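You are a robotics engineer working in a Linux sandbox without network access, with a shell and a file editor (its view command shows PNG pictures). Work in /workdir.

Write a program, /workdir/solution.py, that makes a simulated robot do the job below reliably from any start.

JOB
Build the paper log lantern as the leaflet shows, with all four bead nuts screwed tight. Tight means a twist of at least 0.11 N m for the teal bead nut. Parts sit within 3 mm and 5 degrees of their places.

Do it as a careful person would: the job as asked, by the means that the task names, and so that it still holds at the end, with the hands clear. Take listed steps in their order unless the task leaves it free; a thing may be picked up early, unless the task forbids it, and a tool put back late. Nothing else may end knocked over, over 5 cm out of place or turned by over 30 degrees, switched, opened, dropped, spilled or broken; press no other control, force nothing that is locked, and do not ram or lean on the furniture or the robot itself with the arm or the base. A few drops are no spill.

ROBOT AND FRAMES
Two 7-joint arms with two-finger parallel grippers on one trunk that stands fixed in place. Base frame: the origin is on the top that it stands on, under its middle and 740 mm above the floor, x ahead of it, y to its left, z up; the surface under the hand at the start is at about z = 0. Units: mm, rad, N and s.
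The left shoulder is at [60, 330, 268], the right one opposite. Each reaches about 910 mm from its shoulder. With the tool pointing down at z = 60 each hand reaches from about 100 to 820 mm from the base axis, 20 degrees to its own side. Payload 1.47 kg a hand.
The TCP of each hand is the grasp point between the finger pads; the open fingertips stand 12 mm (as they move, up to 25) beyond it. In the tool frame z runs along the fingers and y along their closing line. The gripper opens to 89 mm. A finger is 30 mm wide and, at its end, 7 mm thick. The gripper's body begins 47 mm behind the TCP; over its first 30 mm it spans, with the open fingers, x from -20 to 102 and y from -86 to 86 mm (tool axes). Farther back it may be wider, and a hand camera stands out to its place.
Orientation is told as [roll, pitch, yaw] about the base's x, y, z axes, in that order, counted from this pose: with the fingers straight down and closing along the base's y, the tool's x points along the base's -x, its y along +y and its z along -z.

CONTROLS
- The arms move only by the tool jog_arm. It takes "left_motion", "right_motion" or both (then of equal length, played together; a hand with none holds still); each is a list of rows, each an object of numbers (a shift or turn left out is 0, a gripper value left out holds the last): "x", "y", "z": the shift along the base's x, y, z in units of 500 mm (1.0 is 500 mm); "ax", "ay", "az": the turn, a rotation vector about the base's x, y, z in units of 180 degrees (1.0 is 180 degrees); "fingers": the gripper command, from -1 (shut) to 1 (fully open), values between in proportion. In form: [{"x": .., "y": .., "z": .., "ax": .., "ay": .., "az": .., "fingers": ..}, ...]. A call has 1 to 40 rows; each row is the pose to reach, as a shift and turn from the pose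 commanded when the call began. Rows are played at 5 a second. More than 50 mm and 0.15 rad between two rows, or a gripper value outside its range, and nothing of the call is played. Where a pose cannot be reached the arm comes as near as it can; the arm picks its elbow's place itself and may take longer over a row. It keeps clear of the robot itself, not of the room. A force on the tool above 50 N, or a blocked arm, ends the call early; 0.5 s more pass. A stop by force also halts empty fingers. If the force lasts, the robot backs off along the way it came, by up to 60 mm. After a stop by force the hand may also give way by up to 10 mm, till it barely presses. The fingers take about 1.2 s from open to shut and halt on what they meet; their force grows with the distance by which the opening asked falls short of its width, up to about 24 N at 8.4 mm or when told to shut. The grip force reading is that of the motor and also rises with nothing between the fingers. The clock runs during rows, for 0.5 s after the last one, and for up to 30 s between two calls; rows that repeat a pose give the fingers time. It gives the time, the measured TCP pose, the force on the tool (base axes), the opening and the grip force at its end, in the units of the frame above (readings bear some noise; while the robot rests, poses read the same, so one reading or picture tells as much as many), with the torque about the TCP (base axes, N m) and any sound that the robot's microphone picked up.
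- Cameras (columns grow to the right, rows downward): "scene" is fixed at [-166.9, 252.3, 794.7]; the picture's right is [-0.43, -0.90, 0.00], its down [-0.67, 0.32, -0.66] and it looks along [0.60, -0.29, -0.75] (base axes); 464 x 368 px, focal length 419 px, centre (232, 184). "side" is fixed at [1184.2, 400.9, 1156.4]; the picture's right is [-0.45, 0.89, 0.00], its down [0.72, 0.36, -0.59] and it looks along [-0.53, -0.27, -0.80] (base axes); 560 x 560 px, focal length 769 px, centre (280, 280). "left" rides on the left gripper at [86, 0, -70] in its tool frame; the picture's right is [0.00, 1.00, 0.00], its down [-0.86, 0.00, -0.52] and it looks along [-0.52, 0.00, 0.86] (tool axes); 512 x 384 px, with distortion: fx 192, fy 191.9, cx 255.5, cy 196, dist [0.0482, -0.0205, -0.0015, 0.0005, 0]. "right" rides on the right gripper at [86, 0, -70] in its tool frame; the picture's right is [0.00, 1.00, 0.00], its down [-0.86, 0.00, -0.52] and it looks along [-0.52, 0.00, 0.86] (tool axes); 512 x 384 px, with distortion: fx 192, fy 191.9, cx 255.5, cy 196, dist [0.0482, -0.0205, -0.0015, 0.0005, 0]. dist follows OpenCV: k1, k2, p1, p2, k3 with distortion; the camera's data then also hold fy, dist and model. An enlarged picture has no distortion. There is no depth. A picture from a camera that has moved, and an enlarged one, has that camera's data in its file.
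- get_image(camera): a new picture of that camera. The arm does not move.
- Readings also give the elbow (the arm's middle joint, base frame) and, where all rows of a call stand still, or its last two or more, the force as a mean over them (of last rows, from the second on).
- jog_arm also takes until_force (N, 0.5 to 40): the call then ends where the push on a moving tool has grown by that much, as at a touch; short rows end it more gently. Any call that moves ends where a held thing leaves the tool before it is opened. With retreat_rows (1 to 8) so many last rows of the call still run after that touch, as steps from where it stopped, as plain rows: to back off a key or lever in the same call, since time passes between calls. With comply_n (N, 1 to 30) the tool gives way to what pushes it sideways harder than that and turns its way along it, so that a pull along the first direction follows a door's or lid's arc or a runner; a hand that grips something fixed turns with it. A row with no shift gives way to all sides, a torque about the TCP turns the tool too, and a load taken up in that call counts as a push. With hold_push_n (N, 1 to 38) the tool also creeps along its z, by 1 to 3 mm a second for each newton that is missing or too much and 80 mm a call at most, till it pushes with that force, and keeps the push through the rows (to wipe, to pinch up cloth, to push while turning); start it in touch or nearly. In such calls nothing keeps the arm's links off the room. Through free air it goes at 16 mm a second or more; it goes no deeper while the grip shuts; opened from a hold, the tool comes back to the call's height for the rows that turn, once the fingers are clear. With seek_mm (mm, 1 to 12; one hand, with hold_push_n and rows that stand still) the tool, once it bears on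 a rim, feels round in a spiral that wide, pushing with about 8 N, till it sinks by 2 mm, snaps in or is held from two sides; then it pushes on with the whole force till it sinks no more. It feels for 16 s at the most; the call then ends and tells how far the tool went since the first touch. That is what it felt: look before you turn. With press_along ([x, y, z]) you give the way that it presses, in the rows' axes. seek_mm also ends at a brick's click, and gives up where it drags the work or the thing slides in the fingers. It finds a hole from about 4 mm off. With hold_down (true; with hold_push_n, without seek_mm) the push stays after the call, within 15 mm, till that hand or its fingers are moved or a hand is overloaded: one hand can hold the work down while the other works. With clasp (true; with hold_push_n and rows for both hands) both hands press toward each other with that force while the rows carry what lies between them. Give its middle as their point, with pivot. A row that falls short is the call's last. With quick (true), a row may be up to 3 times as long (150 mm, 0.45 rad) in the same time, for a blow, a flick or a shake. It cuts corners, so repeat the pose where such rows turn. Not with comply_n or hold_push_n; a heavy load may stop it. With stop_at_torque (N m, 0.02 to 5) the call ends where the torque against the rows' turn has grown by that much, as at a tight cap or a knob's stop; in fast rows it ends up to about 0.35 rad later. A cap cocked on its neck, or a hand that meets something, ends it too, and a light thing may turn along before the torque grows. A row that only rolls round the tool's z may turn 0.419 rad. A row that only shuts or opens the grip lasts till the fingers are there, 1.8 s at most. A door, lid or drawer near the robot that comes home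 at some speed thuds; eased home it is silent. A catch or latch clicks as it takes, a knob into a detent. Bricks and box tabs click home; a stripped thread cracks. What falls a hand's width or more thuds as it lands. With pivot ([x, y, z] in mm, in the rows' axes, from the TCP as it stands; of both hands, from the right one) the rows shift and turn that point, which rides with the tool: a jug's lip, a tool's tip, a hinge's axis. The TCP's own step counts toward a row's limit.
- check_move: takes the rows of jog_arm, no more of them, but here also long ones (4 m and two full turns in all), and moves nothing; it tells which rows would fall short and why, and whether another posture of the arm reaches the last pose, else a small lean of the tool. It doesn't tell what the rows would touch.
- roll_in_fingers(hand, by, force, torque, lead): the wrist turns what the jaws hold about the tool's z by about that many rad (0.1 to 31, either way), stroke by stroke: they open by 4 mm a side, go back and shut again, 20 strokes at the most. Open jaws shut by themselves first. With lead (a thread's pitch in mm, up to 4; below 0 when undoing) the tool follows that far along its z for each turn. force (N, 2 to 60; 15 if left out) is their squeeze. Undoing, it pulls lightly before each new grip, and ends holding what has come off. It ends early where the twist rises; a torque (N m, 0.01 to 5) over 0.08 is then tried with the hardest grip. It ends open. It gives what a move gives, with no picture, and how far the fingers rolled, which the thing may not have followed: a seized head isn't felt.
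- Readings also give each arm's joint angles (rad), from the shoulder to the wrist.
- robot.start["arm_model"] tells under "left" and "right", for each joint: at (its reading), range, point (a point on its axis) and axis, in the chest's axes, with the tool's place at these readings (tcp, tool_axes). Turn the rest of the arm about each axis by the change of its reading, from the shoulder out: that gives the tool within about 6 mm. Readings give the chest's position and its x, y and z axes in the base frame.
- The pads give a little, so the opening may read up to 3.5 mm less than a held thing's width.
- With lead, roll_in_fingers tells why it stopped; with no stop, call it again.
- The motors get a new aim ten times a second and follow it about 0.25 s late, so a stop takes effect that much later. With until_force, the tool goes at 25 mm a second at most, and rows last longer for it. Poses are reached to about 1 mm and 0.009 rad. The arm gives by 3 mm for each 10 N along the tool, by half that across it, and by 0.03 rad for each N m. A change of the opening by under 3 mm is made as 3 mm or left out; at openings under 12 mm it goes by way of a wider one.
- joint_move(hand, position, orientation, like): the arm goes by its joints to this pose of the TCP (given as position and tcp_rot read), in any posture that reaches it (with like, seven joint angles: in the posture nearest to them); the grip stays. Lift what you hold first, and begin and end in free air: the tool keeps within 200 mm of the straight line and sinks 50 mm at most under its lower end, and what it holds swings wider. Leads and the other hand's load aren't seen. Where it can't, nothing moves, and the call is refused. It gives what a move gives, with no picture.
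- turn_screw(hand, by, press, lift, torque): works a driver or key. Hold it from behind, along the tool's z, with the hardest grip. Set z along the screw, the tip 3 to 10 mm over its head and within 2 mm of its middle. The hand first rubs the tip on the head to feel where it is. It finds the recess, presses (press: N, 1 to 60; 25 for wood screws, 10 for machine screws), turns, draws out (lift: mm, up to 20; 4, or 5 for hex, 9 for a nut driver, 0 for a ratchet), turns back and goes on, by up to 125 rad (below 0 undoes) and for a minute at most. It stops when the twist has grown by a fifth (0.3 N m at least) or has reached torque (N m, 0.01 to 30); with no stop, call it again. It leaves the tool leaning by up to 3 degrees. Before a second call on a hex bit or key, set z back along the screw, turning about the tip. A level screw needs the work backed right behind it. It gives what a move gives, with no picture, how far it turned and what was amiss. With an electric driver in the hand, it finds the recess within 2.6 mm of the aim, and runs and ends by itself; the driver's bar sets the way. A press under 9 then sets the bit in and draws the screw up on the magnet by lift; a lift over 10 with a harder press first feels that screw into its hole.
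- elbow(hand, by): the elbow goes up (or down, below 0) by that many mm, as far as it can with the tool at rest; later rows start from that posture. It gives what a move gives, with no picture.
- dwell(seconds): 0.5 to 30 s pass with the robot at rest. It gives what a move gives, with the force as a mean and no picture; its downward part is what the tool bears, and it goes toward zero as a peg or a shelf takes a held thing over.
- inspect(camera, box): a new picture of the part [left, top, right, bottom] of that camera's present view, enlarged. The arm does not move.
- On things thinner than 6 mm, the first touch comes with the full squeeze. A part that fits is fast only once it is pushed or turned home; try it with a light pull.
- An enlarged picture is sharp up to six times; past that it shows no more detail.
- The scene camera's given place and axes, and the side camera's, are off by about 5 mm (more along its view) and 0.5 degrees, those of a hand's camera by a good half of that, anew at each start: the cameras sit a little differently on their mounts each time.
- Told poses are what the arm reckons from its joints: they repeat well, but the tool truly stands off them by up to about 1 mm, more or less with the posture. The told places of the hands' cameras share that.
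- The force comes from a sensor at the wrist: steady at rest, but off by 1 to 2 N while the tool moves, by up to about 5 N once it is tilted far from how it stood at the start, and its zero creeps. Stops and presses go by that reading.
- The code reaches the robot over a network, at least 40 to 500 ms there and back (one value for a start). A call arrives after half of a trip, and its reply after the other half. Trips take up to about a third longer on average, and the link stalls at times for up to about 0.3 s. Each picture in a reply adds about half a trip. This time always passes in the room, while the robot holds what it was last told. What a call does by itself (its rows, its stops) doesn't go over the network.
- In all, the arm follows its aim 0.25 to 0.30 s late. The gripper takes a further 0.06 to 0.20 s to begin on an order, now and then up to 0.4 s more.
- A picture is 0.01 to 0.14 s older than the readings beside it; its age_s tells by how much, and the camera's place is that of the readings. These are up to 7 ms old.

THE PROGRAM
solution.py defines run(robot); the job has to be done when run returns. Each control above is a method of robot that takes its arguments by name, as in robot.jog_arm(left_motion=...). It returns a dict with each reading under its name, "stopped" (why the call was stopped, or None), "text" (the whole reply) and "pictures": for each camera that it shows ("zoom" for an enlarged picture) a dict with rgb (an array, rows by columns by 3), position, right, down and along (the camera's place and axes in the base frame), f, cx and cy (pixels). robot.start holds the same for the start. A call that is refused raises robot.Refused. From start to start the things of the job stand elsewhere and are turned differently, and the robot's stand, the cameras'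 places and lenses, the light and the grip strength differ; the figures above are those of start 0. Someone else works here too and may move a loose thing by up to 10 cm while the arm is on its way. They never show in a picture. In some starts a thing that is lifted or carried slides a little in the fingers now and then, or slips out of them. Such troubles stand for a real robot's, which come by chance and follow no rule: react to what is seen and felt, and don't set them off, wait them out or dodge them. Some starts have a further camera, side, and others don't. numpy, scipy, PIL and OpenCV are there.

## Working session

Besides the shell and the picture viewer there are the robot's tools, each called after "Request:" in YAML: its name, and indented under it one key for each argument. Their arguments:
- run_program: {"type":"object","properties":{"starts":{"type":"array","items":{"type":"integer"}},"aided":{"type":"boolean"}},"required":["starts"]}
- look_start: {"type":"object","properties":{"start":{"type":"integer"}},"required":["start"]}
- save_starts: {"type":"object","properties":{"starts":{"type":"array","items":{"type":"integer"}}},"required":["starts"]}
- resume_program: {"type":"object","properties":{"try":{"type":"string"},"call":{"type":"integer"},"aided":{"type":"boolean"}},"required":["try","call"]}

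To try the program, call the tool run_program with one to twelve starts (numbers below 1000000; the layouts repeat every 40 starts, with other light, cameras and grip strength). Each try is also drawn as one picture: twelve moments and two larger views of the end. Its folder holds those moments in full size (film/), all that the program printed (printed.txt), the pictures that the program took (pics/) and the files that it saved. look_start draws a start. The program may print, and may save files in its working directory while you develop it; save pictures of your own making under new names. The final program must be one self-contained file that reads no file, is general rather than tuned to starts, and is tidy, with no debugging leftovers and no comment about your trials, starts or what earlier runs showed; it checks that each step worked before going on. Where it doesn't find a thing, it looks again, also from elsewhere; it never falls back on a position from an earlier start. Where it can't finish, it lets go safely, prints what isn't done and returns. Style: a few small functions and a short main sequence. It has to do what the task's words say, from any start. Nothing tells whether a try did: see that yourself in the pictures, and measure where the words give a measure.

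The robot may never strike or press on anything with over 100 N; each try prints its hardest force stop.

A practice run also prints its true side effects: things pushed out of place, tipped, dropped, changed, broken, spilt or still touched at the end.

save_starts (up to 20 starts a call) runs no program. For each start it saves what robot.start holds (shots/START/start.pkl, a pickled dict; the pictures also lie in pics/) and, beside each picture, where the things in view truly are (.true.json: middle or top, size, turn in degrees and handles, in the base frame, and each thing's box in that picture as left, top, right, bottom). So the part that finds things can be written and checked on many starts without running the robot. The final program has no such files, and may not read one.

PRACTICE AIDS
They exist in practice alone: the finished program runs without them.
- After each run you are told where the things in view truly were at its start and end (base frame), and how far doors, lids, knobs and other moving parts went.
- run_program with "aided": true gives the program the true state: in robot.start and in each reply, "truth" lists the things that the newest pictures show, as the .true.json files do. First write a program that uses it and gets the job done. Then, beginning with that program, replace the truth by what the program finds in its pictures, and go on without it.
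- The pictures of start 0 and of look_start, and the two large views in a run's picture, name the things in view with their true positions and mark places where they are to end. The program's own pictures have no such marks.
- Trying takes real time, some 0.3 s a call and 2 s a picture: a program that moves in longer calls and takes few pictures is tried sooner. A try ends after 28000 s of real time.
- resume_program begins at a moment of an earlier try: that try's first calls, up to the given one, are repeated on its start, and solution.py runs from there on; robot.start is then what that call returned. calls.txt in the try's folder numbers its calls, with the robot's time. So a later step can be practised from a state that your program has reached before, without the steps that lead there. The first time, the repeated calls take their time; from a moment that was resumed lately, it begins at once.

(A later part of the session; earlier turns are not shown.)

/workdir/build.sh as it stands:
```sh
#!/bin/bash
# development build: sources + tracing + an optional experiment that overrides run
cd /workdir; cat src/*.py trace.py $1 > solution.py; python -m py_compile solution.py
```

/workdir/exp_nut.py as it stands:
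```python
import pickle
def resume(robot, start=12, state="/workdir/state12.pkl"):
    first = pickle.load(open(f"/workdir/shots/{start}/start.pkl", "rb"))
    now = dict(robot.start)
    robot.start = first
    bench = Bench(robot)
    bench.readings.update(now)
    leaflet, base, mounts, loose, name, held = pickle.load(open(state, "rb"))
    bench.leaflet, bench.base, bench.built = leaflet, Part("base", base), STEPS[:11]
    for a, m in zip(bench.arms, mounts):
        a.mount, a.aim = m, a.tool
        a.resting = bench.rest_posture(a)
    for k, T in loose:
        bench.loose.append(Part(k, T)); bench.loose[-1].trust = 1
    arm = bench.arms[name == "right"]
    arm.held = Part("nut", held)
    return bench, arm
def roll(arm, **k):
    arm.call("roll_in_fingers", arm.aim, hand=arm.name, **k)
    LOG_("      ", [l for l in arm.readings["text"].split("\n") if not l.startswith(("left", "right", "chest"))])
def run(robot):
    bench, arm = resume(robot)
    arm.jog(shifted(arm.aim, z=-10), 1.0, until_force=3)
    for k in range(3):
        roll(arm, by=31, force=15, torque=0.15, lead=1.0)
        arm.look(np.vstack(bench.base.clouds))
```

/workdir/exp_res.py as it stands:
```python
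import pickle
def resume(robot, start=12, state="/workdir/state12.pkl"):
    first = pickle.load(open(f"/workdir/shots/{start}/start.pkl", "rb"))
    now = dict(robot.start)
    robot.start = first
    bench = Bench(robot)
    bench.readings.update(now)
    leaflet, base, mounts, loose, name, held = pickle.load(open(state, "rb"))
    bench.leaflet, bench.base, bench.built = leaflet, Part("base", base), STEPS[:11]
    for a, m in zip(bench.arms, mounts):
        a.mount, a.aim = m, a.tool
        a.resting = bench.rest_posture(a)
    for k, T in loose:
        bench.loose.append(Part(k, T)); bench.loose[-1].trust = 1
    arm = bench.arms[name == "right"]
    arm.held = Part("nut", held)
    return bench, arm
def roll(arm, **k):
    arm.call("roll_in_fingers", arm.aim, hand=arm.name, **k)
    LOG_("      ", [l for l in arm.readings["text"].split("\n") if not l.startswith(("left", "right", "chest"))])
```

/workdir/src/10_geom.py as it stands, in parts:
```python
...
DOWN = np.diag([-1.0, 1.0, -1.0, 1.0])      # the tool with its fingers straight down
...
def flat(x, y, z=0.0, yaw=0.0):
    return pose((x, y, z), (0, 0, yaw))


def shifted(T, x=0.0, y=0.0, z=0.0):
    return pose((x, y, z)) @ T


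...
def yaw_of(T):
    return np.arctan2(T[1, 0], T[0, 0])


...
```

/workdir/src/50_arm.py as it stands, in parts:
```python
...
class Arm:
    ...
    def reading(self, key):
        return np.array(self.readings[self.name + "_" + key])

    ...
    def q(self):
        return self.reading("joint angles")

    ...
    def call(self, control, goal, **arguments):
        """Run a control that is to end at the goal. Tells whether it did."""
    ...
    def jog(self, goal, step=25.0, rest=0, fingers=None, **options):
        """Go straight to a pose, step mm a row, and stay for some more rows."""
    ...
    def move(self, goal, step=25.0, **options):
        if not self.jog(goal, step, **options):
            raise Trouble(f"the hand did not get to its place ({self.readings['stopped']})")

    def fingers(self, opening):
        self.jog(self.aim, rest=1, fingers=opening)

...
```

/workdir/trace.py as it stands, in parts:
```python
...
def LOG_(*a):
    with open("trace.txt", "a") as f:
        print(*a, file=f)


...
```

Request:
resume_program:
  try: "013_start12"
  call: 269

```text
start 12: the program ran to its end; ended at 693 s after 7 calls; force stops 0; side effects: none; picture: runs/015_start12/film.png
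truly, at the start (base frame, mm): lantern base middle [407.0, 153.0, 48.0], turned -40.0 degrees; battery tea light middle [305.0, -6.0, 18.0], turned 3.0 degrees; red card shade middle [552.0, -160.0, 30.0], turned -89.0 degrees; gold paper log middle [698.0, 161.0, 8.0], turned -58.0 degrees; gold paper log middle [695.0, -206.0, 8.0], turned -132.0 degrees; brown paper log middle [109.0, -46.0, 8.0], turned -74.0 degrees; brown paper log middle [252.0, 111.0, 8.0], turned -96.0 degrees; gold paper log middle [554.0, 104.0, 8.0], turned 118.0 degrees; gold paper log middle [681.0, 23.0, 8.0], turned -169.0 degrees; brown paper log middle [225.0, -126.0, 8.0], turned 41.0 degrees; brown paper log middle [169.0, 69.0, 8.0], turned -82.0 degrees; lantern top frame middle [440.0, -110.0, 30.0], turned 3.0 degrees; teal bead nut middle [559.0, -50.0, 11.0], turned 150.0 degrees; teal bead nut middle [511.0, 0.0, 11.0], turned -27.0 degrees; teal bead nut middle [408.0, -221.0, 11.0], turned 87.0 degrees; teal bead nut middle [329.0, -85.0, 11.0], turned 177.0 degrees
truly, at the end (base frame, mm): lantern base middle [407.0, 156.0, 48.0], turned -39.0 degrees; red card shade middle [407.0, 157.0, 44.0], turned -53.0 degrees; gold paper log middle [443.0, 126.0, 22.0], turned -128.0 degrees; gold paper log middle [443.0, 127.0, 54.0], turned -129.0 degrees; brown paper log middle [436.0, 192.0, 38.0], turned -39.0 degrees; gold paper log middle [370.0, 185.0, 22.0], turned 51.0 degrees; gold paper log middle [371.0, 186.0, 54.0], turned -129.0 degrees; brown paper log middle [436.0, 192.0, 70.0], turned -39.0 degrees; lantern top frame middle [407.0, 157.0, 108.0], turned 51.0 degrees; teal bead nut middle [559.0, -50.0, 11.0], turned 150.0 degrees; teal bead nut middle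 [400.0, 222.0, 95.0], turned 12.0 degrees; teal bead nut middle [408.0, -221.0, 11.0], turned 87.0 degrees; teal bead nut middle [329.0, -85.0, 11.0], turned 177.0 degrees
```

```bash
cd /workdir; cat runs/015_start12/trace.txt | cut -c1-700
```

```text
  [528.5] r jog_arm 11 rows to [  0.   0. -10.] f=None {'until_force': 3} -> stopped in row 7 (right hand): the force on the tool changed by as much as was asked; the commanded pose now lies on the row's line, as far along as the tool got p=[403.3, 220.7, 117.7] r=[-0.002, 0.005, -1.751] F=[-0.5, 0.4, 0.5] M=[0.02, -0.04, 0.0] w=24.8/21.7 
  [594.4] r roll_in_fingers  {'by': 31, 'force': 15, 'torque': 0.15, 'lead': 1.0} ->  p=[401.5, 221.2, 115.6] r=[-0.002, -0.005, 1.028] F=[-0.1, -0.3, 0.1] M=[0.06, -0.04, 0.0] w=38.0/0.2 {'fingers rolled': 19.199, 'strokes': 7}
       ['time_s: 594.4', 'fingers rolled: 19.199', 'strokes: 7']
  [657.6] r roll_in_fingers  {'by': 31, 'force': 15, 'torque': 0.15, 'lead': 1.0} ->  p=[400.3, 221.7, 113.0] r=[0.0, -0.004, 1.19] F=[0.0, -0.2, 0.2] M=[0.02, 0.0, -0.01] w=38.0/0.1 {'fingers rolled': 15.533, 'strokes': 6}
       ['time_s: 657.6', 'fingers rolled: 15.533', 'strokes: 6']
  [692.0] r roll_in_fingers  {'by': 31, 'force': 15, 'torque': 0.15, 'lead': 1.0} -> the twist at the wrist rose to the torque asked for p=[399.9, 221.9, 112.9] r=[-0.003, 0.001, -2.119] F=[-0.3, -0.1, 0.1] M=[0.0, -0.04, 0.0] w=37.6/0.0 {'fingers rolled': 3.194, 'strokes': 4}
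       ['time_s: 692.0', 'fingers rolled: 3.194', 'strokes: 4', 'stopped: the twist at the wrist rose to the torque asked for']
```

```bash
cd /workdir; cat runs/015_start12/calls.txt | tail -8; cat exp_res.py - > exp_nut.py <<'E'
def run(robot):
    bench, arm = resume(robot)
    arm.fingers(15)
    robot.dwell(seconds=1)
    for k in range(24):
        arm.jog(arm.aim @ flat(0, 0, 0, 0.03), rest=2)
        LOG_("   ", k, arm.reading("moment"))
    arm.fingers(36)
E
./build.sh exp_nut.py
```

```text
269 525.0 s jog_arm
270 528.5 s jog_arm
271 594.4 s roll_in_fingers
272 594.7 s inspect
273 657.6 s roll_in_fingers
274 657.9 s inspect
275 692.0 s roll_in_fingers
276 692.2 s inspect
```

Request:
resume_program:
  try: "015_start12"
  call: 275

```text
start 12: the program ran to its end; ended at 733 s after 27 calls; force stops 0; side effects: none; picture: runs/016_start12/film.png
truly, at the start (base frame, mm): lantern base middle [407.0, 153.0, 48.0], turned -40.0 degrees; battery tea light middle [305.0, -6.0, 18.0], turned 3.0 degrees; red card shade middle [552.0, -160.0, 30.0], turned -89.0 degrees; gold paper log middle [698.0, 161.0, 8.0], turned -58.0 degrees; gold paper log middle [695.0, -206.0, 8.0], turned -132.0 degrees; brown paper log middle [109.0, -46.0, 8.0], turned -74.0 degrees; brown paper log middle [252.0, 111.0, 8.0], turned -96.0 degrees; gold paper log middle [554.0, 104.0, 8.0], turned 118.0 degrees; gold paper log middle [681.0, 23.0, 8.0], turned -169.0 degrees; brown paper log middle [225.0, -126.0, 8.0], turned 41.0 degrees; brown paper log middle [169.0, 69.0, 8.0], turned -82.0 degrees; lantern top frame middle [440.0, -110.0, 30.0], turned 3.0 degrees; teal bead nut middle [559.0, -50.0, 11.0], turned 150.0 degrees; teal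 bead nut middle [511.0, 0.0, 11.0], turned -27.0 degrees; teal bead nut middle [408.0, -221.0, 11.0], turned 87.0 degrees; teal bead nut middle [329.0, -85.0, 11.0], turned 177.0 degrees
truly, at the end (base frame, mm): lantern base middle [390.0, 156.0, 48.0], turned -55.0 degrees; red card shade middle [390.0, 157.0, 44.0], turned -69.0 degrees; gold paper log middle [416.0, 118.0, 22.0], turned -144.0 degrees; gold paper log middle [417.0, 118.0, 54.0], turned -144.0 degrees; brown paper log middle [427.0, 183.0, 38.0], turned -54.0 degrees; gold paper log middle [362.0, 194.0, 22.0], turned 35.0 degrees; gold paper log middle [363.0, 195.0, 54.0], turned -145.0 degrees; brown paper log middle [428.0, 183.0, 70.0], turned -55.0 degrees; lantern top frame middle [390.0, 157.0, 108.0], turned 35.0 degrees; teal bead nut middle [559.0, -50.0, 11.0], turned 150.0 degrees; teal bead nut middle [401.0, 222.0, 95.0], turned -23.0 degrees; teal bead nut middle [408.0, -221.0, 11.0], turned 87.0 degrees; teal bead nut middle [329.0, -85.0, 11.0], turned 177.0 degrees
```

```bash
cd /workdir; grep jog_arm runs/016_start12/trace.txt | cut -c1-200 | sed 's/r jog_arm 3 rows to .0. 0. 0.. f=None//'
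```

```text
  [694.4] r jog_arm 2 rows to [0. 0. 0.] f=None  ->  p=[399.9, 222.0, 113.0] r=[-0.004, 0.002, -2.119] F=[-0.3, 0.1, 0.3] M=[-0.02, -0.04, 0.0] w=24.4/20.7 
  [697.6]   ->  p=[399.9, 222.0, 112.9] r=[-0.003, 0.002, -2.143] F=[-0.1, -0.2, 0.1] M=[0.04, -0.01, 0.11] w=24.4/20.6 
  [699.1]   ->  p=[399.9, 222.0, 112.9] r=[-0.003, 0.002, -2.171] F=[-0.2, -0.4, 0.1] M=[0.05, -0.04, 0.15] w=24.4/20.6 
  [700.5]   ->  p=[399.9, 222.0, 112.9] r=[-0.004, 0.001, -2.199] F=[0.0, -0.2, 0.2] M=[0.01, -0.02, 0.13] w=24.4/21.5 
  [702.0]   ->  p=[399.9, 222.0, 112.9] r=[-0.004, 0.002, -2.232] F=[0.4, -0.2, 0.0] M=[0.03, 0.01, 0.11] w=24.4/21.0 
  [703.4]   ->  p=[399.9, 222.1, 112.9] r=[-0.003, 0.002, -2.26] F=[0.3, -0.4, 0.2] M=[0.05, -0.02, 0.15] w=24.0/21.0 
  [704.8]   ->  p=[399.9, 222.1, 112.9] r=[-0.003, 0.002, -2.289] F=[0.5, -0.3, 0.1] M=[0.05, 0.02, 0.15] w=24.0/20.8 
  [706.3]   ->  p=[399.9, 222.1, 112.9] r=[-0.004, 0.002, -2.32] F=[-0.1, 0.1, 0.2] M=[0.02, -0.02, 0.17] w=24.0/20.8 
  [707.7]   ->  p=[399.9, 222.1, 112.9] r=[-0.004, 0.002, -2.346] F=[-0.2, 0.1, 0.1] M=[-0.01, -0.03, 0.17] w=24.0/21.1 
  [709.2]   ->  p=[400.0, 222.1, 112.9] r=[-0.002, 0.002, -2.381] F=[-0.1, -0.4, 0.3] M=[0.08, -0.04, 0.2] w=24.0/21.1 
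  [710.6]   ->  p=[400.0, 222.2, 112.9] r=[-0.002, 0.002, -2.407] F=[0.4, -0.3, 0.4] M=[0.05, -0.01, 0.21] w=24.0/21.2 
  [712.1]   ->  p=[400.1, 222.2, 112.9] r=[-0.002, 0.002, -2.44] F=[0.7, -0.1, 0.3] M=[0.06, -0.07, 0.18] w=24.4/20.5 
  [713.5]   ->  p=[400.3, 222.2, 112.9] r=[-0.002, 0.003, -2.471] F=[1.4, -0.2, 0.2] M=[0.1, 0.11, 0.12] w=24.4/20.8 
  [714.9]   ->  p=[400.7, 221.9, 112.9] r=[-0.002, 0.004, -2.498] F=[1.1, -0.1, 0.3] M=[0.04, 0.04, 0.18] w=24.4/20.6 
  [716.4]   ->  p=[401.0, 221.2, 112.9] r=[-0.002, 0.003, -2.532] F=[0.9, -2.2, 0.9] M=[0.05, -0.07, 0.05] w=24.4/21.0 
  [717.8]   ->  p=[400.7, 221.6, 112.9] r=[-0.003, -0.002, -2.564] F=[1.2, -2.3, 0.6] M=[0.0, 0.02, 0.05] w=24.4/20.9 
  [719.3]   ->  p=[400.2, 221.5, 113.0] r=[-0.003, -0.002, -2.59] F=[0.8, -2.9, 0.7] M=[0.07, -0.03, 0.04] w=24.4/20.9 
  [720.7]   ->  p=[400.1, 221.6, 113.0] r=[-0.003, 0.0, -2.621] F=[0.7, -0.8, 0.1] M=[0.08, 0.05, 0.1] w=24.4/20.6 
  [722.2]   ->  p=[400.7, 221.3, 113.0] r=[-0.004, 0.0, -2.653] F=[1.8, -1.3, 0.0] M=[0.08, 0.02, 0.15] w=24.4/21.2 
  [723.6]   ->  p=[400.2, 221.7, 113.0] r=[-0.002, 0.0, -2.683] F=[1.6, -2.2, 0.2] M=[0.05, 0.02, 0.12] w=24.4/21.7 
  [725.0]   ->  p=[400.1, 221.8, 113.0] r=[-0.002, 0.0, -2.707] F=[0.6, -1.0, 0.2] M=[-0.02, -0.08, 0.21] w=24.4/21.0 
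  [726.5]   ->  p=[400.4, 221.6, 112.9] r=[-0.002, 0.002, -2.742] F=[1.3, -1.1, 0.6] M=[0.07, -0.06, 0.13] w=24.4/21.2 
  [727.9]   ->  p=[400.3, 221.7, 112.9] r=[-0.003, 0.0, -2.772] F=[1.6, -2.2, 0.4] M=[0.05, 0.0, 0.09] w=24.4/21.2 
  [729.4]   ->  p=[400.2, 221.7, 112.9] r=[-0.005, 0.002, -2.796] F=[0.5, -0.7, 0.2] M=[0.06, -0.02, 0.16] w=24.4/20.9 
  [730.8]   ->  p=[400.7, 221.6, 112.8] r=[-0.004, 0.002, -2.829] F=[1.4, -0.7, 0.3] M=[0.06, 0.0, 0.09] w=24.4/21.9 
  [732.5] r jog_arm 2 rows to [0. 0. 0.] f=None  ->  p=[400.3, 222.3, 112.9] r=[-0.003, 0.002, -2.838] F=[-0.1, -0.2, 0.2] M=[0.04, -0.02, -0.01] w=35.6/0.0 
```

```bash
cd /workdir; cat exp_res.py - > exp_nut.py <<'E'
def turn(arm, angle, step, **options):
    n = int(abs(angle) / step + 0.99)
    axis = arm.aim[:3, 2]
    rows = [dict(zip(("ax", "ay", "az"), (axis * angle * (k + 1) / n / np.pi).tolist())) for k in range(n)]
    return arm.call("jog_arm", arm.aim @ flat(0, 0, 0, angle), **{arm.name + "_motion": rows}, **options)
def run(robot):
    bench, arm = resume(robot)
    LOG_(arm.q)
    arm.jog(shifted(arm.aim, z=-10), 1.0, until_force=3)
    for k in range(16):
        span = (2.4 * np.sign(arm.chain.signs[6]) - arm.q[6]) * arm.chain.signs[6]
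        LOG_("span", span, arm.q[6], arm.chain.signs)
        turn(arm, 3.0 if k else 1.0, 0.4, hold_push_n=3, stop_at_torque=0.08)
        if arm.readings["stopped"]:
            break
        arm.fingers(33)
        turn(arm, -3.0, 0.41)
        arm.fingers(15)
    robot.dwell(seconds=1)
    for k in range(30):
        turn(arm, 0.1, 0.03, hold_push_n=12, hold_down=True)
        arm.call("dwell", arm.aim, seconds=1)
        LOG_([l for l in arm.readings["text"].split("\n") if not l.startswith(("left", "right", "chest"))])
    arm.fingers(36)
E
./build.sh exp_nut.py
```

```text
(no output)
```

Request:
resume_program:
  try: "013_start12"
  call: 269

```text
start 12: the program ran to its end; ended at 671 s after 80 calls; force stops 0; side effects: ln top is still touched; picture: runs/017_start12/film.png
truly, at the start (base frame, mm): lantern base middle [407.0, 153.0, 48.0], turned -40.0 degrees; battery tea light middle [305.0, -6.0, 18.0], turned 3.0 degrees; red card shade middle [552.0, -160.0, 30.0], turned -89.0 degrees; gold paper log middle [698.0, 161.0, 8.0], turned -58.0 degrees; gold paper log middle [695.0, -206.0, 8.0], turned -132.0 degrees; brown paper log middle [109.0, -46.0, 8.0], turned -74.0 degrees; brown paper log middle [252.0, 111.0, 8.0], turned -96.0 degrees; gold paper log middle [554.0, 104.0, 8.0], turned 118.0 degrees; gold paper log middle [681.0, 23.0, 8.0], turned -169.0 degrees; brown paper log middle [225.0, -126.0, 8.0], turned 41.0 degrees; brown paper log middle [169.0, 69.0, 8.0], turned -82.0 degrees; lantern top frame middle [440.0, -110.0, 30.0], turned 3.0 degrees; teal bead nut middle [559.0, -50.0, 11.0], turned 150.0 degrees; teal bead nut middle [511.0, 0.0, 11.0], turned -27.0 degrees; teal bead nut middle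 [408.0, -221.0, 11.0], turned 87.0 degrees; teal bead nut middle [329.0, -85.0, 11.0], turned 177.0 degrees
truly, at the end (base frame, mm): lantern base middle [405.0, 157.0, 48.0], turned -46.0 degrees; battery tea light middle [405.0, 157.0, 32.0], turned -29.0 degrees; red card shade middle [405.0, 157.0, 44.0], turned -60.0 degrees; gold paper log middle [438.0, 122.0, 22.0], turned -135.0 degrees; gold paper log middle [438.0, 123.0, 54.0], turned -135.0 degrees; brown paper log middle [438.0, 189.0, 38.0], turned -46.0 degrees; gold paper log middle [372.0, 190.0, 22.0], turned 44.0 degrees; gold paper log middle [373.0, 190.0, 54.0], turned -136.0 degrees; brown paper log middle [438.0, 189.0, 70.0], turned -46.0 degrees; lantern top frame middle [405.0, 157.0, 108.0], turned 44.0 degrees; teal bead nut middle [559.0, -50.0, 11.0], turned 150.0 degrees; teal bead nut middle [406.0, 223.0, 98.0], turned -112.0 degrees; teal bead nut middle [408.0, -221.0, 11.0], turned 87.0 degrees; teal bead nut middle [329.0, -85.0, 11.0], turned 177.0 degrees
```

```bash
cd /workdir; cat runs/017_start12/trace.txt | grep -v "^\['time_s: [0-9.]*'\]" | sed 's/r jog_arm//; s/rows to .0. 0. 0.. f=None//' | grep -v "hold_down" | grep -v "w=3[23]" | grep -v "^span" | cut -c1-260
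```

```text
[ 0.986  0.716  0.037  1.33  -0.023  1.091 -0.367]
  [528.2]  11 rows to [  0.   0. -10.] f=None {'until_force': 3} -> stopped in row 7 (right hand): the force on the tool changed by as much as was asked; the commanded pose now lies on the row's line, as far along as the tool got p=[403.2, 220.6, 117.7] r=[-0.
  [529.6]  3 rows to [0 0 0] f=None {'hold_push_n': 3, 'stop_at_torque': 0.08} ->  p=[404.2, 219.9, 117.5] r=[-0.004, 0.003, -2.756] F=[-0.3, -3.2, 3.8] M=[-0.15, -0.08, 0.01] w=24.8/22.1 
  [535.9]  2   ->  p=[404.1, 219.6, 115.6] r=[0.004, -0.002, 0.248] F=[1.0, -2.4, 0.4] M=[0.0, -0.03, 0.0] w=24.4/22.8 
  [538.5]  8 rows to [0 0 0] f=None {'hold_push_n': 3, 'stop_at_torque': 0.08} ->  p=[402.5, 220.8, 115.2] r=[-0.004, 0.004, -2.751] F=[-1.1, -0.2, 2.5] M=[0.05, -0.01, 0.01] w=24.4/22.0 
  [544.1]  2   ->  p=[403.7, 220.9, 113.7] r=[0.007, -0.002, 0.251] F=[-0.4, 2.0, 0.3] M=[0.04, -0.03, -0.01] w=24.4/23.1 
  [546.9]  8 rows to [0 0 0] f=None {'hold_push_n': 3, 'stop_at_torque': 0.08} ->  p=[403.8, 220.4, 112.9] r=[-0.005, 0.005, -2.754] F=[-1.0, -0.1, 2.8] M=[0.01, 0.03, 0.01] w=24.4/23.5 
  [552.9]  2   ->  p=[403.7, 220.4, 111.5] r=[0.007, 0.004, 0.246] F=[-0.1, -0.2, 0.1] M=[0.02, -0.02, 0.0] w=24.8/23.2 
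  [555.5]  8 rows to [0 0 0] f=None {'hold_push_n': 3, 'stop_at_torque': 0.08} ->  p=[404.0, 220.5, 111.0] r=[-0.005, 0.01, -2.754] F=[1.7, 0.9, 3.0] M=[-0.05, 0.02, 0.02] w=24.8/23.2 
  [561.1]  2   ->  p=[403.6, 220.3, 109.4] r=[0.005, -0.004, 0.251] F=[0.1, 1.5, 0.4] M=[-0.05, 0.03, 0.0] w=24.8/23.0 
  [563.4]  8 rows to [0 0 0] f=None {'hold_push_n': 3, 'stop_at_torque': 0.08} -> stopped in row 7 (right hand): the torque grew by the amount asked; the commanded pose is now the measured one p=[403.5, 220.4, 109.2] r=[0.0, 0.005, -1.733] F=[-1.3, 0.2, 1.3] M
  [568.6] r dwell  {'seconds': 1} ->  p=[404.0, 221.4, 109.0] r=[0.001, 0.005, -1.825] F=[-4.2, -6.0, 12.8] M=[-0.24, 0.23, 0.07] w=24.8/22.8 
  [572.1] r dwell  {'seconds': 1} ->  p=[404.0, 221.5, 108.9] r=[0.004, 0.009, -1.921] F=[-4.0, -4.5, 12.6] M=[-0.22, 0.17, 0.1] w=24.8/23.1 
  [575.5] r dwell  {'seconds': 1} ->  p=[404.2, 221.6, 108.9] r=[0.004, 0.009, -2.023] F=[-3.0, -4.2, 11.3] M=[-0.19, 0.15, 0.13] w=24.8/23.0 
  [578.9] r dwell  {'seconds': 1} ->  p=[404.5, 221.9, 108.8] r=[0.004, 0.009, -2.126] F=[-3.6, -3.1, 10.8] M=[-0.18, 0.15, 0.15] w=24.8/22.8 
  [582.4] r dwell  {'seconds': 1} ->  p=[404.7, 222.0, 108.8] r=[0.003, 0.009, -2.222] F=[-4.0, -3.4, 12.2] M=[-0.26, 0.18, 0.14] w=24.8/23.4 
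  [585.8] r dwell  {'seconds': 1} ->  p=[404.9, 222.2, 108.8] r=[0.004, 0.01, -2.325] F=[-3.9, -3.4, 11.9] M=[-0.29, 0.15, 0.15] w=24.8/23.1 
  [589.2] r dwell  {'seconds': 1} ->  p=[404.8, 222.0, 109.1] r=[0.002, 0.01, -2.426] F=[-2.6, -1.1, 11.3] M=[-0.27, 0.19, 0.18] w=24.8/22.9 
  [592.8] r dwell  {'seconds': 1} ->  p=[404.9, 222.2, 109.1] r=[0.002, 0.009, -2.523] F=[-1.9, -2.5, 11.5] M=[-0.3, 0.13, 0.15] w=24.8/22.9 
  [596.2] r dwell  {'seconds': 1} ->  p=[405.1, 222.2, 109.1] r=[0.0, 0.011, -2.623] F=[-3.1, -2.7, 12.8] M=[-0.45, 0.01, 0.17] w=24.8/22.8 
  [599.6] r dwell  {'seconds': 1} ->  p=[405.2, 222.3, 109.1] r=[-0.002, 0.01, -2.721] F=[-2.1, -2.2, 11.4] M=[-0.4, 0.05, 0.16] w=24.8/23.1 
  [603.1] r dwell  {'seconds': 1} ->  p=[405.3, 222.3, 109.1] r=[0.0, 0.01, -2.828] F=[-1.8, -2.5, 11.2] M=[-0.29, 0.18, 0.16] w=24.8/23.4 
  [606.5] r dwell  {'seconds': 1} ->  p=[405.5, 222.5, 108.8] r=[-0.002, 0.009, -2.925] F=[-2.4, -2.4, 11.5] M=[-0.25, 0.16, 0.14] w=24.8/23.0 
  [610.0] r dwell  {'seconds': 1} ->  p=[405.7, 222.5, 108.8] r=[-0.003, 0.008, -3.021] F=[-2.3, -3.3, 12.6] M=[-0.31, 0.18, 0.16] w=24.8/22.9 
  [613.4] r dwell  {'seconds': 1} ->  p=[405.7, 222.5, 108.8] r=[-0.004, 0.009, -3.128] F=[-1.2, -0.9, 12.0] M=[-0.26, 0.18, 0.16] w=24.8/23.2 
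  [616.8] r dwell  {'seconds': 1} ->  p=[405.8, 222.4, 108.8] r=[-0.005, 0.007, 3.058] F=[-0.6, -0.5, 11.8] M=[-0.36, 0.2, 0.16] w=24.8/23.0 
  [620.3] r dwell  {'seconds': 1} ->  p=[405.8, 222.4, 108.8] r=[-0.005, 0.007, 2.96] F=[-1.0, -1.4, 12.0] M=[-0.22, 0.19, 0.15] w=24.8/22.6 
  [623.7] r dwell  {'seconds': 1} ->  p=[405.9, 222.3, 108.8] r=[-0.005, 0.007, 2.859] F=[-0.7, -0.5, 11.7] M=[-0.32, 0.22, 0.18] w=24.8/22.6 
  [627.1] r dwell  {'seconds': 1} ->  p=[406.0, 222.3, 108.8] r=[-0.003, 0.005, 2.763] F=[-1.3, -1.3, 11.6] M=[-0.17, 0.06, 0.16] w=24.8/22.7 
  [630.6] r dwell  {'seconds': 1} ->  p=[406.0, 222.3, 108.8] r=[-0.007, 0.005, 2.662] F=[-1.1, -0.8, 11.7] M=[-0.26, 0.17, 0.17] w=24.8/22.5 
  [634.0] r dwell  {'seconds': 1} ->  p=[406.0, 222.2, 108.8] r=[-0.007, 0.005, 2.564] F=[-1.0, -0.4, 11.7] M=[-0.32, 0.17, 0.18] w=24.8/22.2 
  [637.5] r dwell  {'seconds': 1} ->  p=[406.1, 222.2, 109.0] r=[-0.005, 0.004, 2.458] F=[-1.4, -1.2, 12.0] M=[-0.18, 0.06, 0.15] w=24.8/22.7 
  [640.9] r dwell  {'seconds': 1} ->  p=[406.1, 222.1, 109.0] r=[-0.007, 0.002, 2.361] F=[-1.4, -1.6, 12.0] M=[-0.16, 0.04, 0.17] w=24.8/22.9 
  [644.3] r dwell  {'seconds': 1} ->  p=[406.2, 222.1, 109.0] r=[-0.005, 0.002, 2.26] F=[-1.4, -1.2, 12.2] M=[-0.19, 0.08, 0.17] w=24.8/22.3 
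  [647.8] r dwell  {'seconds': 1} ->  p=[406.1, 222.0, 109.0] r=[-0.009, 0.0, 2.159] F=[-0.6, -0.7, 12.2] M=[-0.3, 0.19, 0.17] w=24.8/22.4 
  [651.4] r dwell  {'seconds': 1} ->  p=[406.2, 222.0, 108.9] r=[-0.005, 0.0, 2.058] F=[-1.1, -2.2, 12.3] M=[-0.18, 0.08, 0.17] w=24.8/22.8 
  [654.8] r dwell  {'seconds': 1} ->  p=[406.2, 221.9, 108.9] r=[-0.005, -0.004, 1.962] F=[0.3, 0.5, 10.6] M=[-0.39, 0.13, 0.19] w=24.8/22.4 
  [658.3] r dwell  {'seconds': 1} ->  p=[406.1, 221.9, 108.9] r=[-0.005, -0.004, 1.857] F=[-0.4, -1.6, 12.6] M=[-0.4, 0.12, 0.19] w=24.8/22.6 
  [661.7] r dwell  {'seconds': 1} ->  p=[406.2, 222.0, 108.9] r=[-0.004, -0.003, 1.758] F=[-2.5, -3.9, 13.5] M=[-0.4, 0.11, 0.18] w=24.8/22.7 
  [665.1] r dwell  {'seconds': 1} ->  p=[406.1, 221.9, 108.9] r=[-0.006, -0.003, 1.665] F=[-0.3, -0.7, 12.1] M=[-0.33, 0.24, 0.19] w=24.4/22.5 
  [668.7] r dwell  {'seconds': 1} ->  p=[406.2, 222.1, 108.9] r=[-0.004, -0.004, 1.555] F=[-3.3, -4.6, 13.1] M=[-0.18, 0.02, 0.14] w=24.4/22.4 
  [670.9]  2   ->  p=[407.0, 222.0, 107.9] r=[-0.009, -0.005, 1.553] F=[-0.6, -0.7, 9.6] M=[-0.14, -0.01, 0.01] w=35.6/0.6 
```

```bash
cd /workdir; cat exp_res.py - > exp_nut.py <<'E'
def turn(arm, angle, step, **options):
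    n = int(abs(angle) / step + 0.99)
    axis = arm.aim[:3, 2]
    rows = [dict(zip(("ax", "ay", "az"), (axis * angle * (k + 1) / n / np.pi).tolist())) for k in range(n)]
    return arm.call("jog_arm", arm.aim @ flat(0, 0, 0, angle), **{arm.name + "_motion": rows}, **options)
def run(robot):
    bench, arm = resume(robot)
    arm.jog(shifted(arm.aim, z=-10), 1.0, until_force=3)
    top = flat(arm.aim[0, 3], arm.aim[1, 3], 89 + 24.8, yaw_of(arm.aim @ DOWN)) @ DOWN
    turn(arm, 1.0, 0.4)
    for k in range(16):
        arm.fingers(33)
        arm.move(top @ flat(0, 0, 0, 1.0))
        turn(arm, -4.0, 0.41)
        arm.fingers(15)
        arm.move(shifted(arm.aim, z=-1))
        turn(arm, 4.0, 0.4, stop_at_torque=0.08)
        if arm.readings["stopped"]:
            break
    arm.fingers(33)
    arm.move(top @ flat(0, 0, 0, 1.0))
    turn(arm, -4.0, 0.41)
    arm.fingers(15)
    arm.move(shifted(arm.aim, z=-3), 1)
    for k in range(30):
        turn(arm, 0.1, 0.03)
        arm.call("dwell", arm.aim, seconds=1)
        LOG_([l for l in arm.readings["text"].split("\n") if not l.startswith(("left", "right", "chest"))])
    arm.move(shifted(arm.aim, z=3), 1)
    arm.fingers(36)
E
./build.sh exp_nut.py
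```

```text
(no output)
```

Request:
resume_program:
  try: "013_start12"
  call: 269

```text
start 12: the program crashed; ended at 645 s after 64 calls; force stops 0; side effects: none; picture: runs/018_start12/film.png
truly, at the start (base frame, mm): lantern base middle [407.0, 153.0, 48.0], turned -40.0 degrees; battery tea light middle [305.0, -6.0, 18.0], turned 3.0 degrees; red card shade middle [552.0, -160.0, 30.0], turned -89.0 degrees; gold paper log middle [698.0, 161.0, 8.0], turned -58.0 degrees; gold paper log middle [695.0, -206.0, 8.0], turned -132.0 degrees; brown paper log middle [109.0, -46.0, 8.0], turned -74.0 degrees; brown paper log middle [252.0, 111.0, 8.0], turned -96.0 degrees; gold paper log middle [554.0, 104.0, 8.0], turned 118.0 degrees; gold paper log middle [681.0, 23.0, 8.0], turned -169.0 degrees; brown paper log middle [225.0, -126.0, 8.0], turned 41.0 degrees; brown paper log middle [169.0, 69.0, 8.0], turned -82.0 degrees; lantern top frame middle [440.0, -110.0, 30.0], turned 3.0 degrees; teal bead nut middle [559.0, -50.0, 11.0], turned 150.0 degrees; teal bead nut middle [511.0, 0.0, 11.0], turned -27.0 degrees; teal bead nut middle [408.0, -221.0, 11.0], turned 87.0 degrees; teal bead nut middle [329.0, -85.0, 11.0], turned 177.0 degrees
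truly, at the end (base frame, mm): lantern base middle [408.0, 157.0, 48.0], turned -39.0 degrees; battery tea light middle [408.0, 158.0, 32.0], turned -22.0 degrees; red card shade middle [407.0, 158.0, 44.0], turned -53.0 degrees; gold paper log middle [444.0, 127.0, 22.0], turned -129.0 degrees; gold paper log middle [444.0, 127.0, 54.0], turned -129.0 degrees; brown paper log middle [437.0, 193.0, 38.0], turned -39.0 degrees; gold paper log middle [371.0, 186.0, 22.0], turned 51.0 degrees; gold paper log middle [372.0, 187.0, 54.0], turned -129.0 degrees; brown paper log middle [437.0, 193.0, 70.0], turned -40.0 degrees; lantern top frame middle [407.0, 158.0, 108.0], turned 51.0 degrees; teal bead nut middle [559.0, -50.0, 11.0], turned 150.0 degrees; teal bead nut middle [401.0, 223.0, 95.0], turned 14.0 degrees; teal bead nut middle [408.0, -221.0, 11.0], turned 87.0 degrees; teal bead nut middle [329.0, -85.0, 11.0], turned 177.0 degrees
Traceback (most recent call last):
  File "solution.py", line 1162, in run
    arm.move(top @ flat(0, 0, 0, 1.0))
    ~~~~~~~~^^^^^^^^^^^^^^^^^^^^^^^^^^
  File "solution.py", line 598, in move
    raise Trouble(f"the hand did not get to its place ({self.readings['stopped']})")
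<run_path>.Trouble: the hand did not get to its place (None)
```

```bash
cd /workdir; cat runs/018_start12/trace.txt | grep -E "stop_at|dwell|\['time_s: [0-9.]*', " | sed 's/r jog_arm//; s/rows to .0. 0. 0.. f=None//; s/rows to .0 0 0. f=None//; s/; the commanded.*one//' | cut -c1-240
```

```text
  [541.1]  10  {'stop_at_torque': 0.08} ->  p=[403.0, 220.1, 113.1] r=[-0.004, -0.003, -2.749] F=[-2.1, -1.6, 0.7] M=[0.04, -0.04, -0.03] w=24.0/21.8 
  [552.0]  10  {'stop_at_torque': 0.08} ->  p=[403.3, 219.9, 113.1] r=[-0.002, 0.002, -2.751] F=[0.2, 0.9, 0.4] M=[0.06, 0.01, 0.01] w=24.8/24.6 
  [563.3]  10  {'stop_at_torque': 0.08} ->  p=[402.9, 220.4, 113.7] r=[-0.003, 0.0, -2.76] F=[-1.1, 0.3, 2.8] M=[0.04, 0.01, 0.01] w=24.8/22.7 
  [574.7]  10  {'stop_at_torque': 0.08} ->  p=[403.8, 220.5, 113.8] r=[-0.003, 0.0, -2.758] F=[-1.3, 0.2, 3.2] M=[0.02, -0.01, 0.01] w=24.4/22.0 
  [585.9]  10  {'stop_at_torque': 0.08} ->  p=[403.6, 220.2, 113.4] r=[-0.005, -0.001, -2.754] F=[0.3, 0.9, 1.0] M=[0.04, 0.04, -0.03] w=24.8/24.8 
  [596.8]  10  {'stop_at_torque': 0.08} ->  p=[403.5, 220.3, 113.5] r=[-0.003, 0.0, -2.759] F=[-0.6, -0.1, 2.7] M=[0.01, -0.05, 0.0] w=24.8/23.0 
  [608.0]  10  {'stop_at_torque': 0.08} ->  p=[403.5, 220.2, 113.2] r=[-0.003, 0.0, -2.756] F=[-0.1, 1.0, 0.9] M=[-0.01, -0.04, 0.01] w=24.4/22.2 
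  [619.0]  10  {'stop_at_torque': 0.08} ->  p=[403.6, 220.2, 113.1] r=[-0.004, 0.004, -2.757] F=[-0.1, 0.8, 1.0] M=[0.03, -0.03, -0.02] w=24.8/24.7 
  [630.2]  10  {'stop_at_torque': 0.08} ->  p=[403.4, 220.3, 112.7] r=[-0.004, 0.002, -2.754] F=[-0.6, 1.7, 0.6] M=[-0.04, 0.0, -0.02] w=24.4/22.8 
  [640.3]  10  {'stop_at_torque': 0.08} -> stopped in row 4 (right hand): the torque grew by the amount asked p=[403.4, 220.2, 113.5] r=[-0.002, 0.002, 0.48] F=[-0.1, 0.3, 1.2] M=[0.07, 0.06, -0.14] w=24.0/22.2 
```

```bash
cd /workdir; tail -4 runs/018_start12/calls.txt; tail -4 runs/018_start12/trace.txt | cut -c1-250; cat exp_res.py - > exp_nut.py <<'E'
def turn(arm, angle, step, **options):
    n = int(abs(angle) / step + 0.99)
    axis = arm.aim[:3, 2]
    rows = [dict(zip(("ax", "ay", "az"), (axis * angle * (k + 1) / n / np.pi).tolist())) for k in range(n)]
    return arm.call("jog_arm", arm.aim @ flat(0, 0, 0, angle), **{arm.name + "_motion": rows}, **options)
def run(robot):
    bench, arm = resume(robot)
    arm.fingers(15)
    arm.move(shifted(arm.aim, z=-3), 1)
    for k in range(30):
        turn(arm, 0.1, 0.03)
        arm.call("dwell", arm.aim, seconds=1)
        LOG_([l for l in arm.readings["text"].split("\n") if not l.startswith(("left", "right", "chest"))])
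    arm.move(shifted(arm.aim, z=3), 1)
    arm.fingers(36)
E
./build.sh exp_nut.py
```

```text
330 638.8 s jog_arm
331 640.3 s jog_arm
332 641.7 s jog_arm
333 644.5 s jog_arm
  [638.8] r jog_arm 1 rows to [ 0.  0. -1.] f=None  ->  p=[403.4, 220.5, 113.7] r=[-0.002, 0.0, 1.248] F=[-0.7, -0.5, 2.2] M=[-0.02, 0.05, 0.01] w=24.4/23.1 
  [640.3] r jog_arm 10 rows to [0 0 0] f=None {'stop_at_torque': 0.08} -> stopped in row 4 (right hand): the torque grew by the amount asked; the commanded pose is now the measured one p=[403.4, 220.2, 113.5] r=[-0.002, 0.002, 0.48] F=[-0.1, 0.3, 1.2
  [641.7] r jog_arm 2 rows to [0. 0. 0.] f=None  ->  p=[403.3, 220.2, 113.4] r=[-0.002, 0.002, 0.482] F=[-0.2, -0.4, 0.1] M=[0.07, -0.03, -0.02] w=33.6/0.0 
  [644.5] r jog_arm 24 rows to [-0.2  0.3  0.3] f=None  ->  p=[404.0, 220.0, 113.5] r=[-0.002, 0.002, 1.48] F=[-0.4, 0.0, 0.2] M=[0.0, -0.04, 0.0] w=33.6/0.0 {'right hand out of reach, approached as far as the arm can': 'row 9 (row 9: joint 7 at its 
```

Request:
resume_program:
  try: "018_start12"
  call: 332

```text
start 12: the program ran to its end; ended at 755 s after 64 calls; force stops 0; side effects: none; picture: runs/019_start12/film.png
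truly, at the start (base frame, mm): lantern base middle [407.0, 153.0, 48.0], turned -40.0 degrees; battery tea light middle [305.0, -6.0, 18.0], turned 3.0 degrees; red card shade middle [552.0, -160.0, 30.0], turned -89.0 degrees; gold paper log middle [698.0, 161.0, 8.0], turned -58.0 degrees; gold paper log middle [695.0, -206.0, 8.0], turned -132.0 degrees; brown paper log middle [109.0, -46.0, 8.0], turned -74.0 degrees; brown paper log middle [252.0, 111.0, 8.0], turned -96.0 degrees; gold paper log middle [554.0, 104.0, 8.0], turned 118.0 degrees; gold paper log middle [681.0, 23.0, 8.0], turned -169.0 degrees; brown paper log middle [225.0, -126.0, 8.0], turned 41.0 degrees; brown paper log middle [169.0, 69.0, 8.0], turned -82.0 degrees; lantern top frame middle [440.0, -110.0, 30.0], turned 3.0 degrees; teal bead nut middle [559.0, -50.0, 11.0], turned 150.0 degrees; teal bead nut middle [511.0, 0.0, 11.0], turned -27.0 degrees; teal bead nut middle [408.0, -221.0, 11.0], turned 87.0 degrees; teal bead nut middle [329.0, -85.0, 11.0], turned 177.0 degrees
truly, at the end (base frame, mm): lantern base middle [355.0, 168.0, 48.0], turned -87.0 degrees; red card shade middle [355.0, 169.0, 44.0], turned -101.0 degrees; gold paper log middle [357.0, 121.0, 22.0], turned -177.0 degrees; gold paper log middle [358.0, 122.0, 54.0], turned -177.0 degrees; brown paper log middle [402.0, 171.0, 38.0], turned -87.0 degrees; gold paper log middle [353.0, 215.0, 22.0], turned 2.0 degrees; gold paper log middle [354.0, 215.0, 54.0], turned -178.0 degrees; brown paper log middle [402.0, 170.0, 70.0], turned -88.0 degrees; lantern top frame middle [356.0, 169.0, 108.0], turned 3.0 degrees; teal bead nut middle [559.0, -50.0, 11.0], turned 150.0 degrees; teal bead nut middle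 [400.0, 218.0, 95.0], turned -65.0 degrees; teal bead nut middle [408.0, -221.0, 11.0], turned 87.0 degrees; teal bead nut middle [329.0, -85.0, 11.0], turned 177.0 degrees
```

```bash
cd /workdir; cat runs/019_start12/trace.txt | grep -E "stop_at|dwell|\['time_s: [0-9.]*', |sound|heard" | sed 's/r jog_arm//; s/rows to .0. 0. 0.. f=None//; s/rows to .0 0 0. f=None//; s/; the commanded.*one//' | cut -c1-240
```

```text
  [649.6] r dwell  {'seconds': 1} ->  p=[403.2, 220.6, 113.6] r=[-0.002, 0.002, 0.384] F=[-1.3, -2.1, 5.1] M=[-0.06, 0.0, 0.06] w=24.0/23.3 
  [653.1] r dwell  {'seconds': 1} ->  p=[403.4, 220.7, 113.5] r=[-0.002, 0.0, 0.286] F=[-1.0, -2.3, 4.9] M=[-0.03, 0.06, 0.06] w=24.0/23.2 
  [656.5] r dwell  {'seconds': 1} ->  p=[403.6, 220.8, 113.6] r=[-0.003, 0.0, 0.185] F=[-1.2, -2.2, 4.6] M=[-0.08, 0.02, 0.08] w=24.4/23.6 
  [659.9] r dwell  {'seconds': 1} ->  p=[403.6, 221.0, 113.5] r=[0.0, -0.003, 0.088] F=[0.4, -0.4, 4.5] M=[-0.05, 0.03, 0.12] w=24.4/23.6 
  [663.4] r dwell  {'seconds': 1} ->  p=[403.6, 221.0, 113.4] r=[0.002, -0.003, -0.009] F=[-0.2, -0.5, 4.4] M=[-0.01, -0.04, 0.15] w=24.4/23.8 
  [666.8] r dwell  {'seconds': 1} ->  p=[403.4, 221.0, 113.2] r=[0.005, -0.002, -0.113] F=[0.5, 0.6, 3.3] M=[-0.02, -0.02, 0.14] w=24.8/24.6 
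  [670.3] r dwell  {'seconds': 1} ->  p=[403.6, 221.1, 112.9] r=[0.001, -0.004, -0.211] F=[-0.8, -0.1, 3.3] M=[0.03, 0.01, 0.13] w=24.8/24.2 
  [673.7] r dwell  {'seconds': 1} ->  p=[403.8, 221.0, 112.8] r=[0.005, 0.0, -0.312] F=[0.4, 0.8, 2.9] M=[-0.02, 0.0, 0.11] w=24.8/25.0 
  [677.1] r dwell  {'seconds': 1} ->  p=[403.6, 221.1, 112.6] r=[0.002, -0.002, -0.414] F=[0.0, 1.7, 3.0] M=[0.0, -0.07, 0.1] w=24.8/23.8 
  [680.6] r dwell  {'seconds': 1} ->  p=[403.7, 221.2, 112.4] r=[0.0, -0.005, -0.517] F=[0.2, 0.5, 3.5] M=[0.06, -0.11, 0.13] w=24.0/23.0 
  [684.0] r dwell  {'seconds': 1} ->  p=[403.8, 221.0, 112.1] r=[0.003, 0.0, -0.609] F=[0.5, 1.6, 3.5] M=[0.05, 0.04, 0.18] w=24.4/23.7 
  [687.4] r dwell  {'seconds': 1} ->  p=[404.1, 220.6, 112.0] r=[0.003, -0.002, -0.712] F=[0.3, -0.5, 3.4] M=[0.06, -0.05, 0.17] w=24.8/23.4 
  [690.9] r dwell  {'seconds': 1} ->  p=[403.8, 220.9, 111.9] r=[0.002, -0.002, -0.817] F=[1.7, 2.2, 2.3] M=[0.04, -0.05, 0.15] w=24.8/24.1 
  [694.4] r dwell  {'seconds': 1} ->  p=[404.0, 220.7, 111.7] r=[0.0, -0.002, -0.916] F=[2.1, 2.4, 2.1] M=[0.02, 0.0, 0.12] w=24.8/24.7 
  [697.8] r dwell  {'seconds': 1} ->  p=[403.8, 221.0, 111.6] r=[0.0, 0.0, -1.014] F=[1.9, 2.6, 1.7] M=[0.09, -0.1, 0.11] w=24.8/24.3 
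  [701.3] r dwell  {'seconds': 1} ->  p=[403.9, 220.8, 111.6] r=[0.002, 0.002, -1.11] F=[1.9, 2.3, 2.0] M=[-0.02, -0.04, 0.11] w=24.4/23.3 
  [704.7] r dwell  {'seconds': 1} ->  p=[404.4, 220.2, 111.6] r=[0.004, -0.005, -1.218] F=[2.8, 1.0, 2.0] M=[-0.02, -0.08, 0.17] w=24.4/23.3 
  [708.1] r dwell  {'seconds': 1} ->  p=[404.3, 220.4, 111.5] r=[0.004, -0.005, -1.316] F=[1.1, -1.0, 3.0] M=[0.06, 0.04, 0.12] w=24.4/23.3 
  [711.6] r dwell  {'seconds': 1} ->  p=[404.6, 219.7, 111.4] r=[0.005, -0.003, -1.413] F=[2.9, 0.3, 1.7] M=[0.08, -0.01, 0.15] w=24.8/23.6 
  [715.1] r dwell  {'seconds': 1} ->  p=[404.6, 219.9, 111.4] r=[0.003, -0.002, -1.512] F=[2.4, -1.1, 1.4] M=[0.03, -0.08, 0.11] w=24.8/24.5 
  [718.5] r dwell  {'seconds': 1} ->  p=[404.5, 220.5, 111.4] r=[0.004, 0.0, -1.612] F=[2.8, -0.9, 1.0] M=[-0.01, -0.11, 0.15] w=24.8/25.1 
  [722.0] r dwell  {'seconds': 1} ->  p=[404.3, 220.8, 111.3] r=[0.001, -0.003, -1.712] F=[1.3, 0.9, 0.3] M=[0.09, 0.01, 0.08] w=24.8/24.3 
  [725.4] r dwell  {'seconds': 1} ->  p=[404.2, 220.1, 111.3] r=[0.007, -0.003, -1.812] F=[2.3, 0.6, -0.1] M=[0.05, -0.08, 0.13] w=24.8/23.8 
  [728.8] r dwell  {'seconds': 1} ->  p=[403.9, 219.9, 111.2] r=[0.002, -0.002, -1.912] F=[1.2, -1.2, 0.3] M=[0.06, -0.04, 0.11] w=24.0/22.8 
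  [732.3] r dwell  {'seconds': 1} ->  p=[403.9, 220.1, 111.1] r=[0.004, -0.002, -2.014] F=[0.8, -1.0, 0.0] M=[0.13, 0.08, 0.08] w=24.0/23.5 
  [735.7] r dwell  {'seconds': 1} ->  p=[404.0, 220.3, 111.1] r=[0.003, -0.005, -2.112] F=[1.7, -2.5, 0.4] M=[0.07, 0.01, 0.12] w=24.4/23.0 
  [739.2] r dwell  {'seconds': 1} ->  p=[403.9, 220.4, 111.1] r=[0.002, -0.005, -2.213] F=[0.3, -1.7, 0.2] M=[0.08, -0.03, 0.16] w=24.4/22.7 
  [742.6] r dwell  {'seconds': 1} ->  p=[404.1, 220.2, 111.1] r=[0.002, -0.007, -2.314] F=[1.3, -2.5, 0.5] M=[0.07, -0.04, 0.13] w=24.4/23.4 
  [746.0] r dwell  {'seconds': 1} ->  p=[403.9, 219.8, 111.1] r=[0.004, -0.002, -2.417] F=[0.7, -2.7, 0.6] M=[0.05, -0.01, 0.12] w=24.4/23.2 
  [749.5] r dwell  {'seconds': 1} ->  p=[403.2, 220.3, 110.9] r=[0.002, -0.004, -2.512] F=[0.5, -1.4, 0.2] M=[0.07, 0.02, 0.11] w=24.4/23.5 
```

```bash
cd /workdir; cat exp_res.py - > exp_nut.py <<'E'
def turn(arm, angle, step, rest=0, **options):
    n = int(abs(angle) / step + 0.99)
    axis = arm.aim[:3, 2]
    rows = [dict(zip(("ax", "ay", "az"), (axis * angle * min(1, (k + 1) / n) / np.pi).tolist())) for k in range(n + rest)]
    return arm.call("jog_arm", arm.aim @ flat(0, 0, 0, angle), **{arm.name + "_motion": rows}, **options)
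def truth(robot, arm):
    t = robot.get_image(camera=arm.name)["truth"]
    t = t["things"] if isinstance(t, dict) else t
    nut = max((x for x in t if "nut" in x["name"]), key=lambda x: x["centre"][2])
    base = [x for x in t if "base" in x["name"] or "frame" in x["name"]]
    key = [k for k in nut if "turn" in k or "yaw" in k][0]
    b = base[0][key] - (90 if "frame" in base[0]["name"] else 0)
    return (nut[key] - b + 180) % 360 - 180, b, nut
def run(robot):
    bench, arm = resume(robot)
    home = flat(0, 0, 0, 0.9) @ DOWN
    print(truth(robot, arm))
    def regrip(z=88):
        arm.fingers(33)
        nut = truth(robot, arm)[2]
        arm.move(shifted(home, nut["centre"][0] + 1, nut["centre"][1] - 1, z + 24.8))
        arm.fingers(0)
    def report(tag):
        st = arm.readings["stopped"]; yaw = yaw_of(arm.tool @ DOWN)
        m = [arm.reading("moment")[2]]
        for _ in range(4):
            arm.call("dwell", arm.aim, seconds=0.5); m.append(arm.reading("moment")[2])
        F = arm.reading("contact_force")
        arm.fingers(33)
        print(tag, "hand", round(np.degrees(0.9 - yaw)), "rel, base", truth(robot, arm)[:2], np.round(m, 2), F, st and st[:40])
    def loosen():
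        regrip()
        rel = truth(robot, arm)[0]
        turn(arm, -np.radians(55 - rel), 0.05)
        print("   start", truth(robot, arm)[:2])
    for tag, z, push, angle, step, opt in [("a", 88, 0, 1.0, 0.1, {}), ("b", 89, 3, 1.0, 0.1, {}), ("c", 89, 3, 1.0, 0.3, {}), ("d", 89, 3, 1.0, 0.04, dict(stop_at_torque=0.17)), ("e", 90, 4.5, 1.0, 0.1, {}), ("f", 88, 0, 1.0, 0.04, dict(stop_at_torque=0.17))]:
        regrip(z)
        if push: arm.jog(shifted(arm.aim, z=-push), 2)
        turn(arm, angle, step, **opt)
        report(tag)
        loosen()
    for tq in (0.17, 0.2):
        regrip()
        roll(arm, by=1.5, force=30, torque=tq, lead=1.0)
        report(f"roll {tq} {arm.readings.get('fingers rolled')}")
        loosen()
E
./build.sh exp_nut.py
```

```text
(no output)
```

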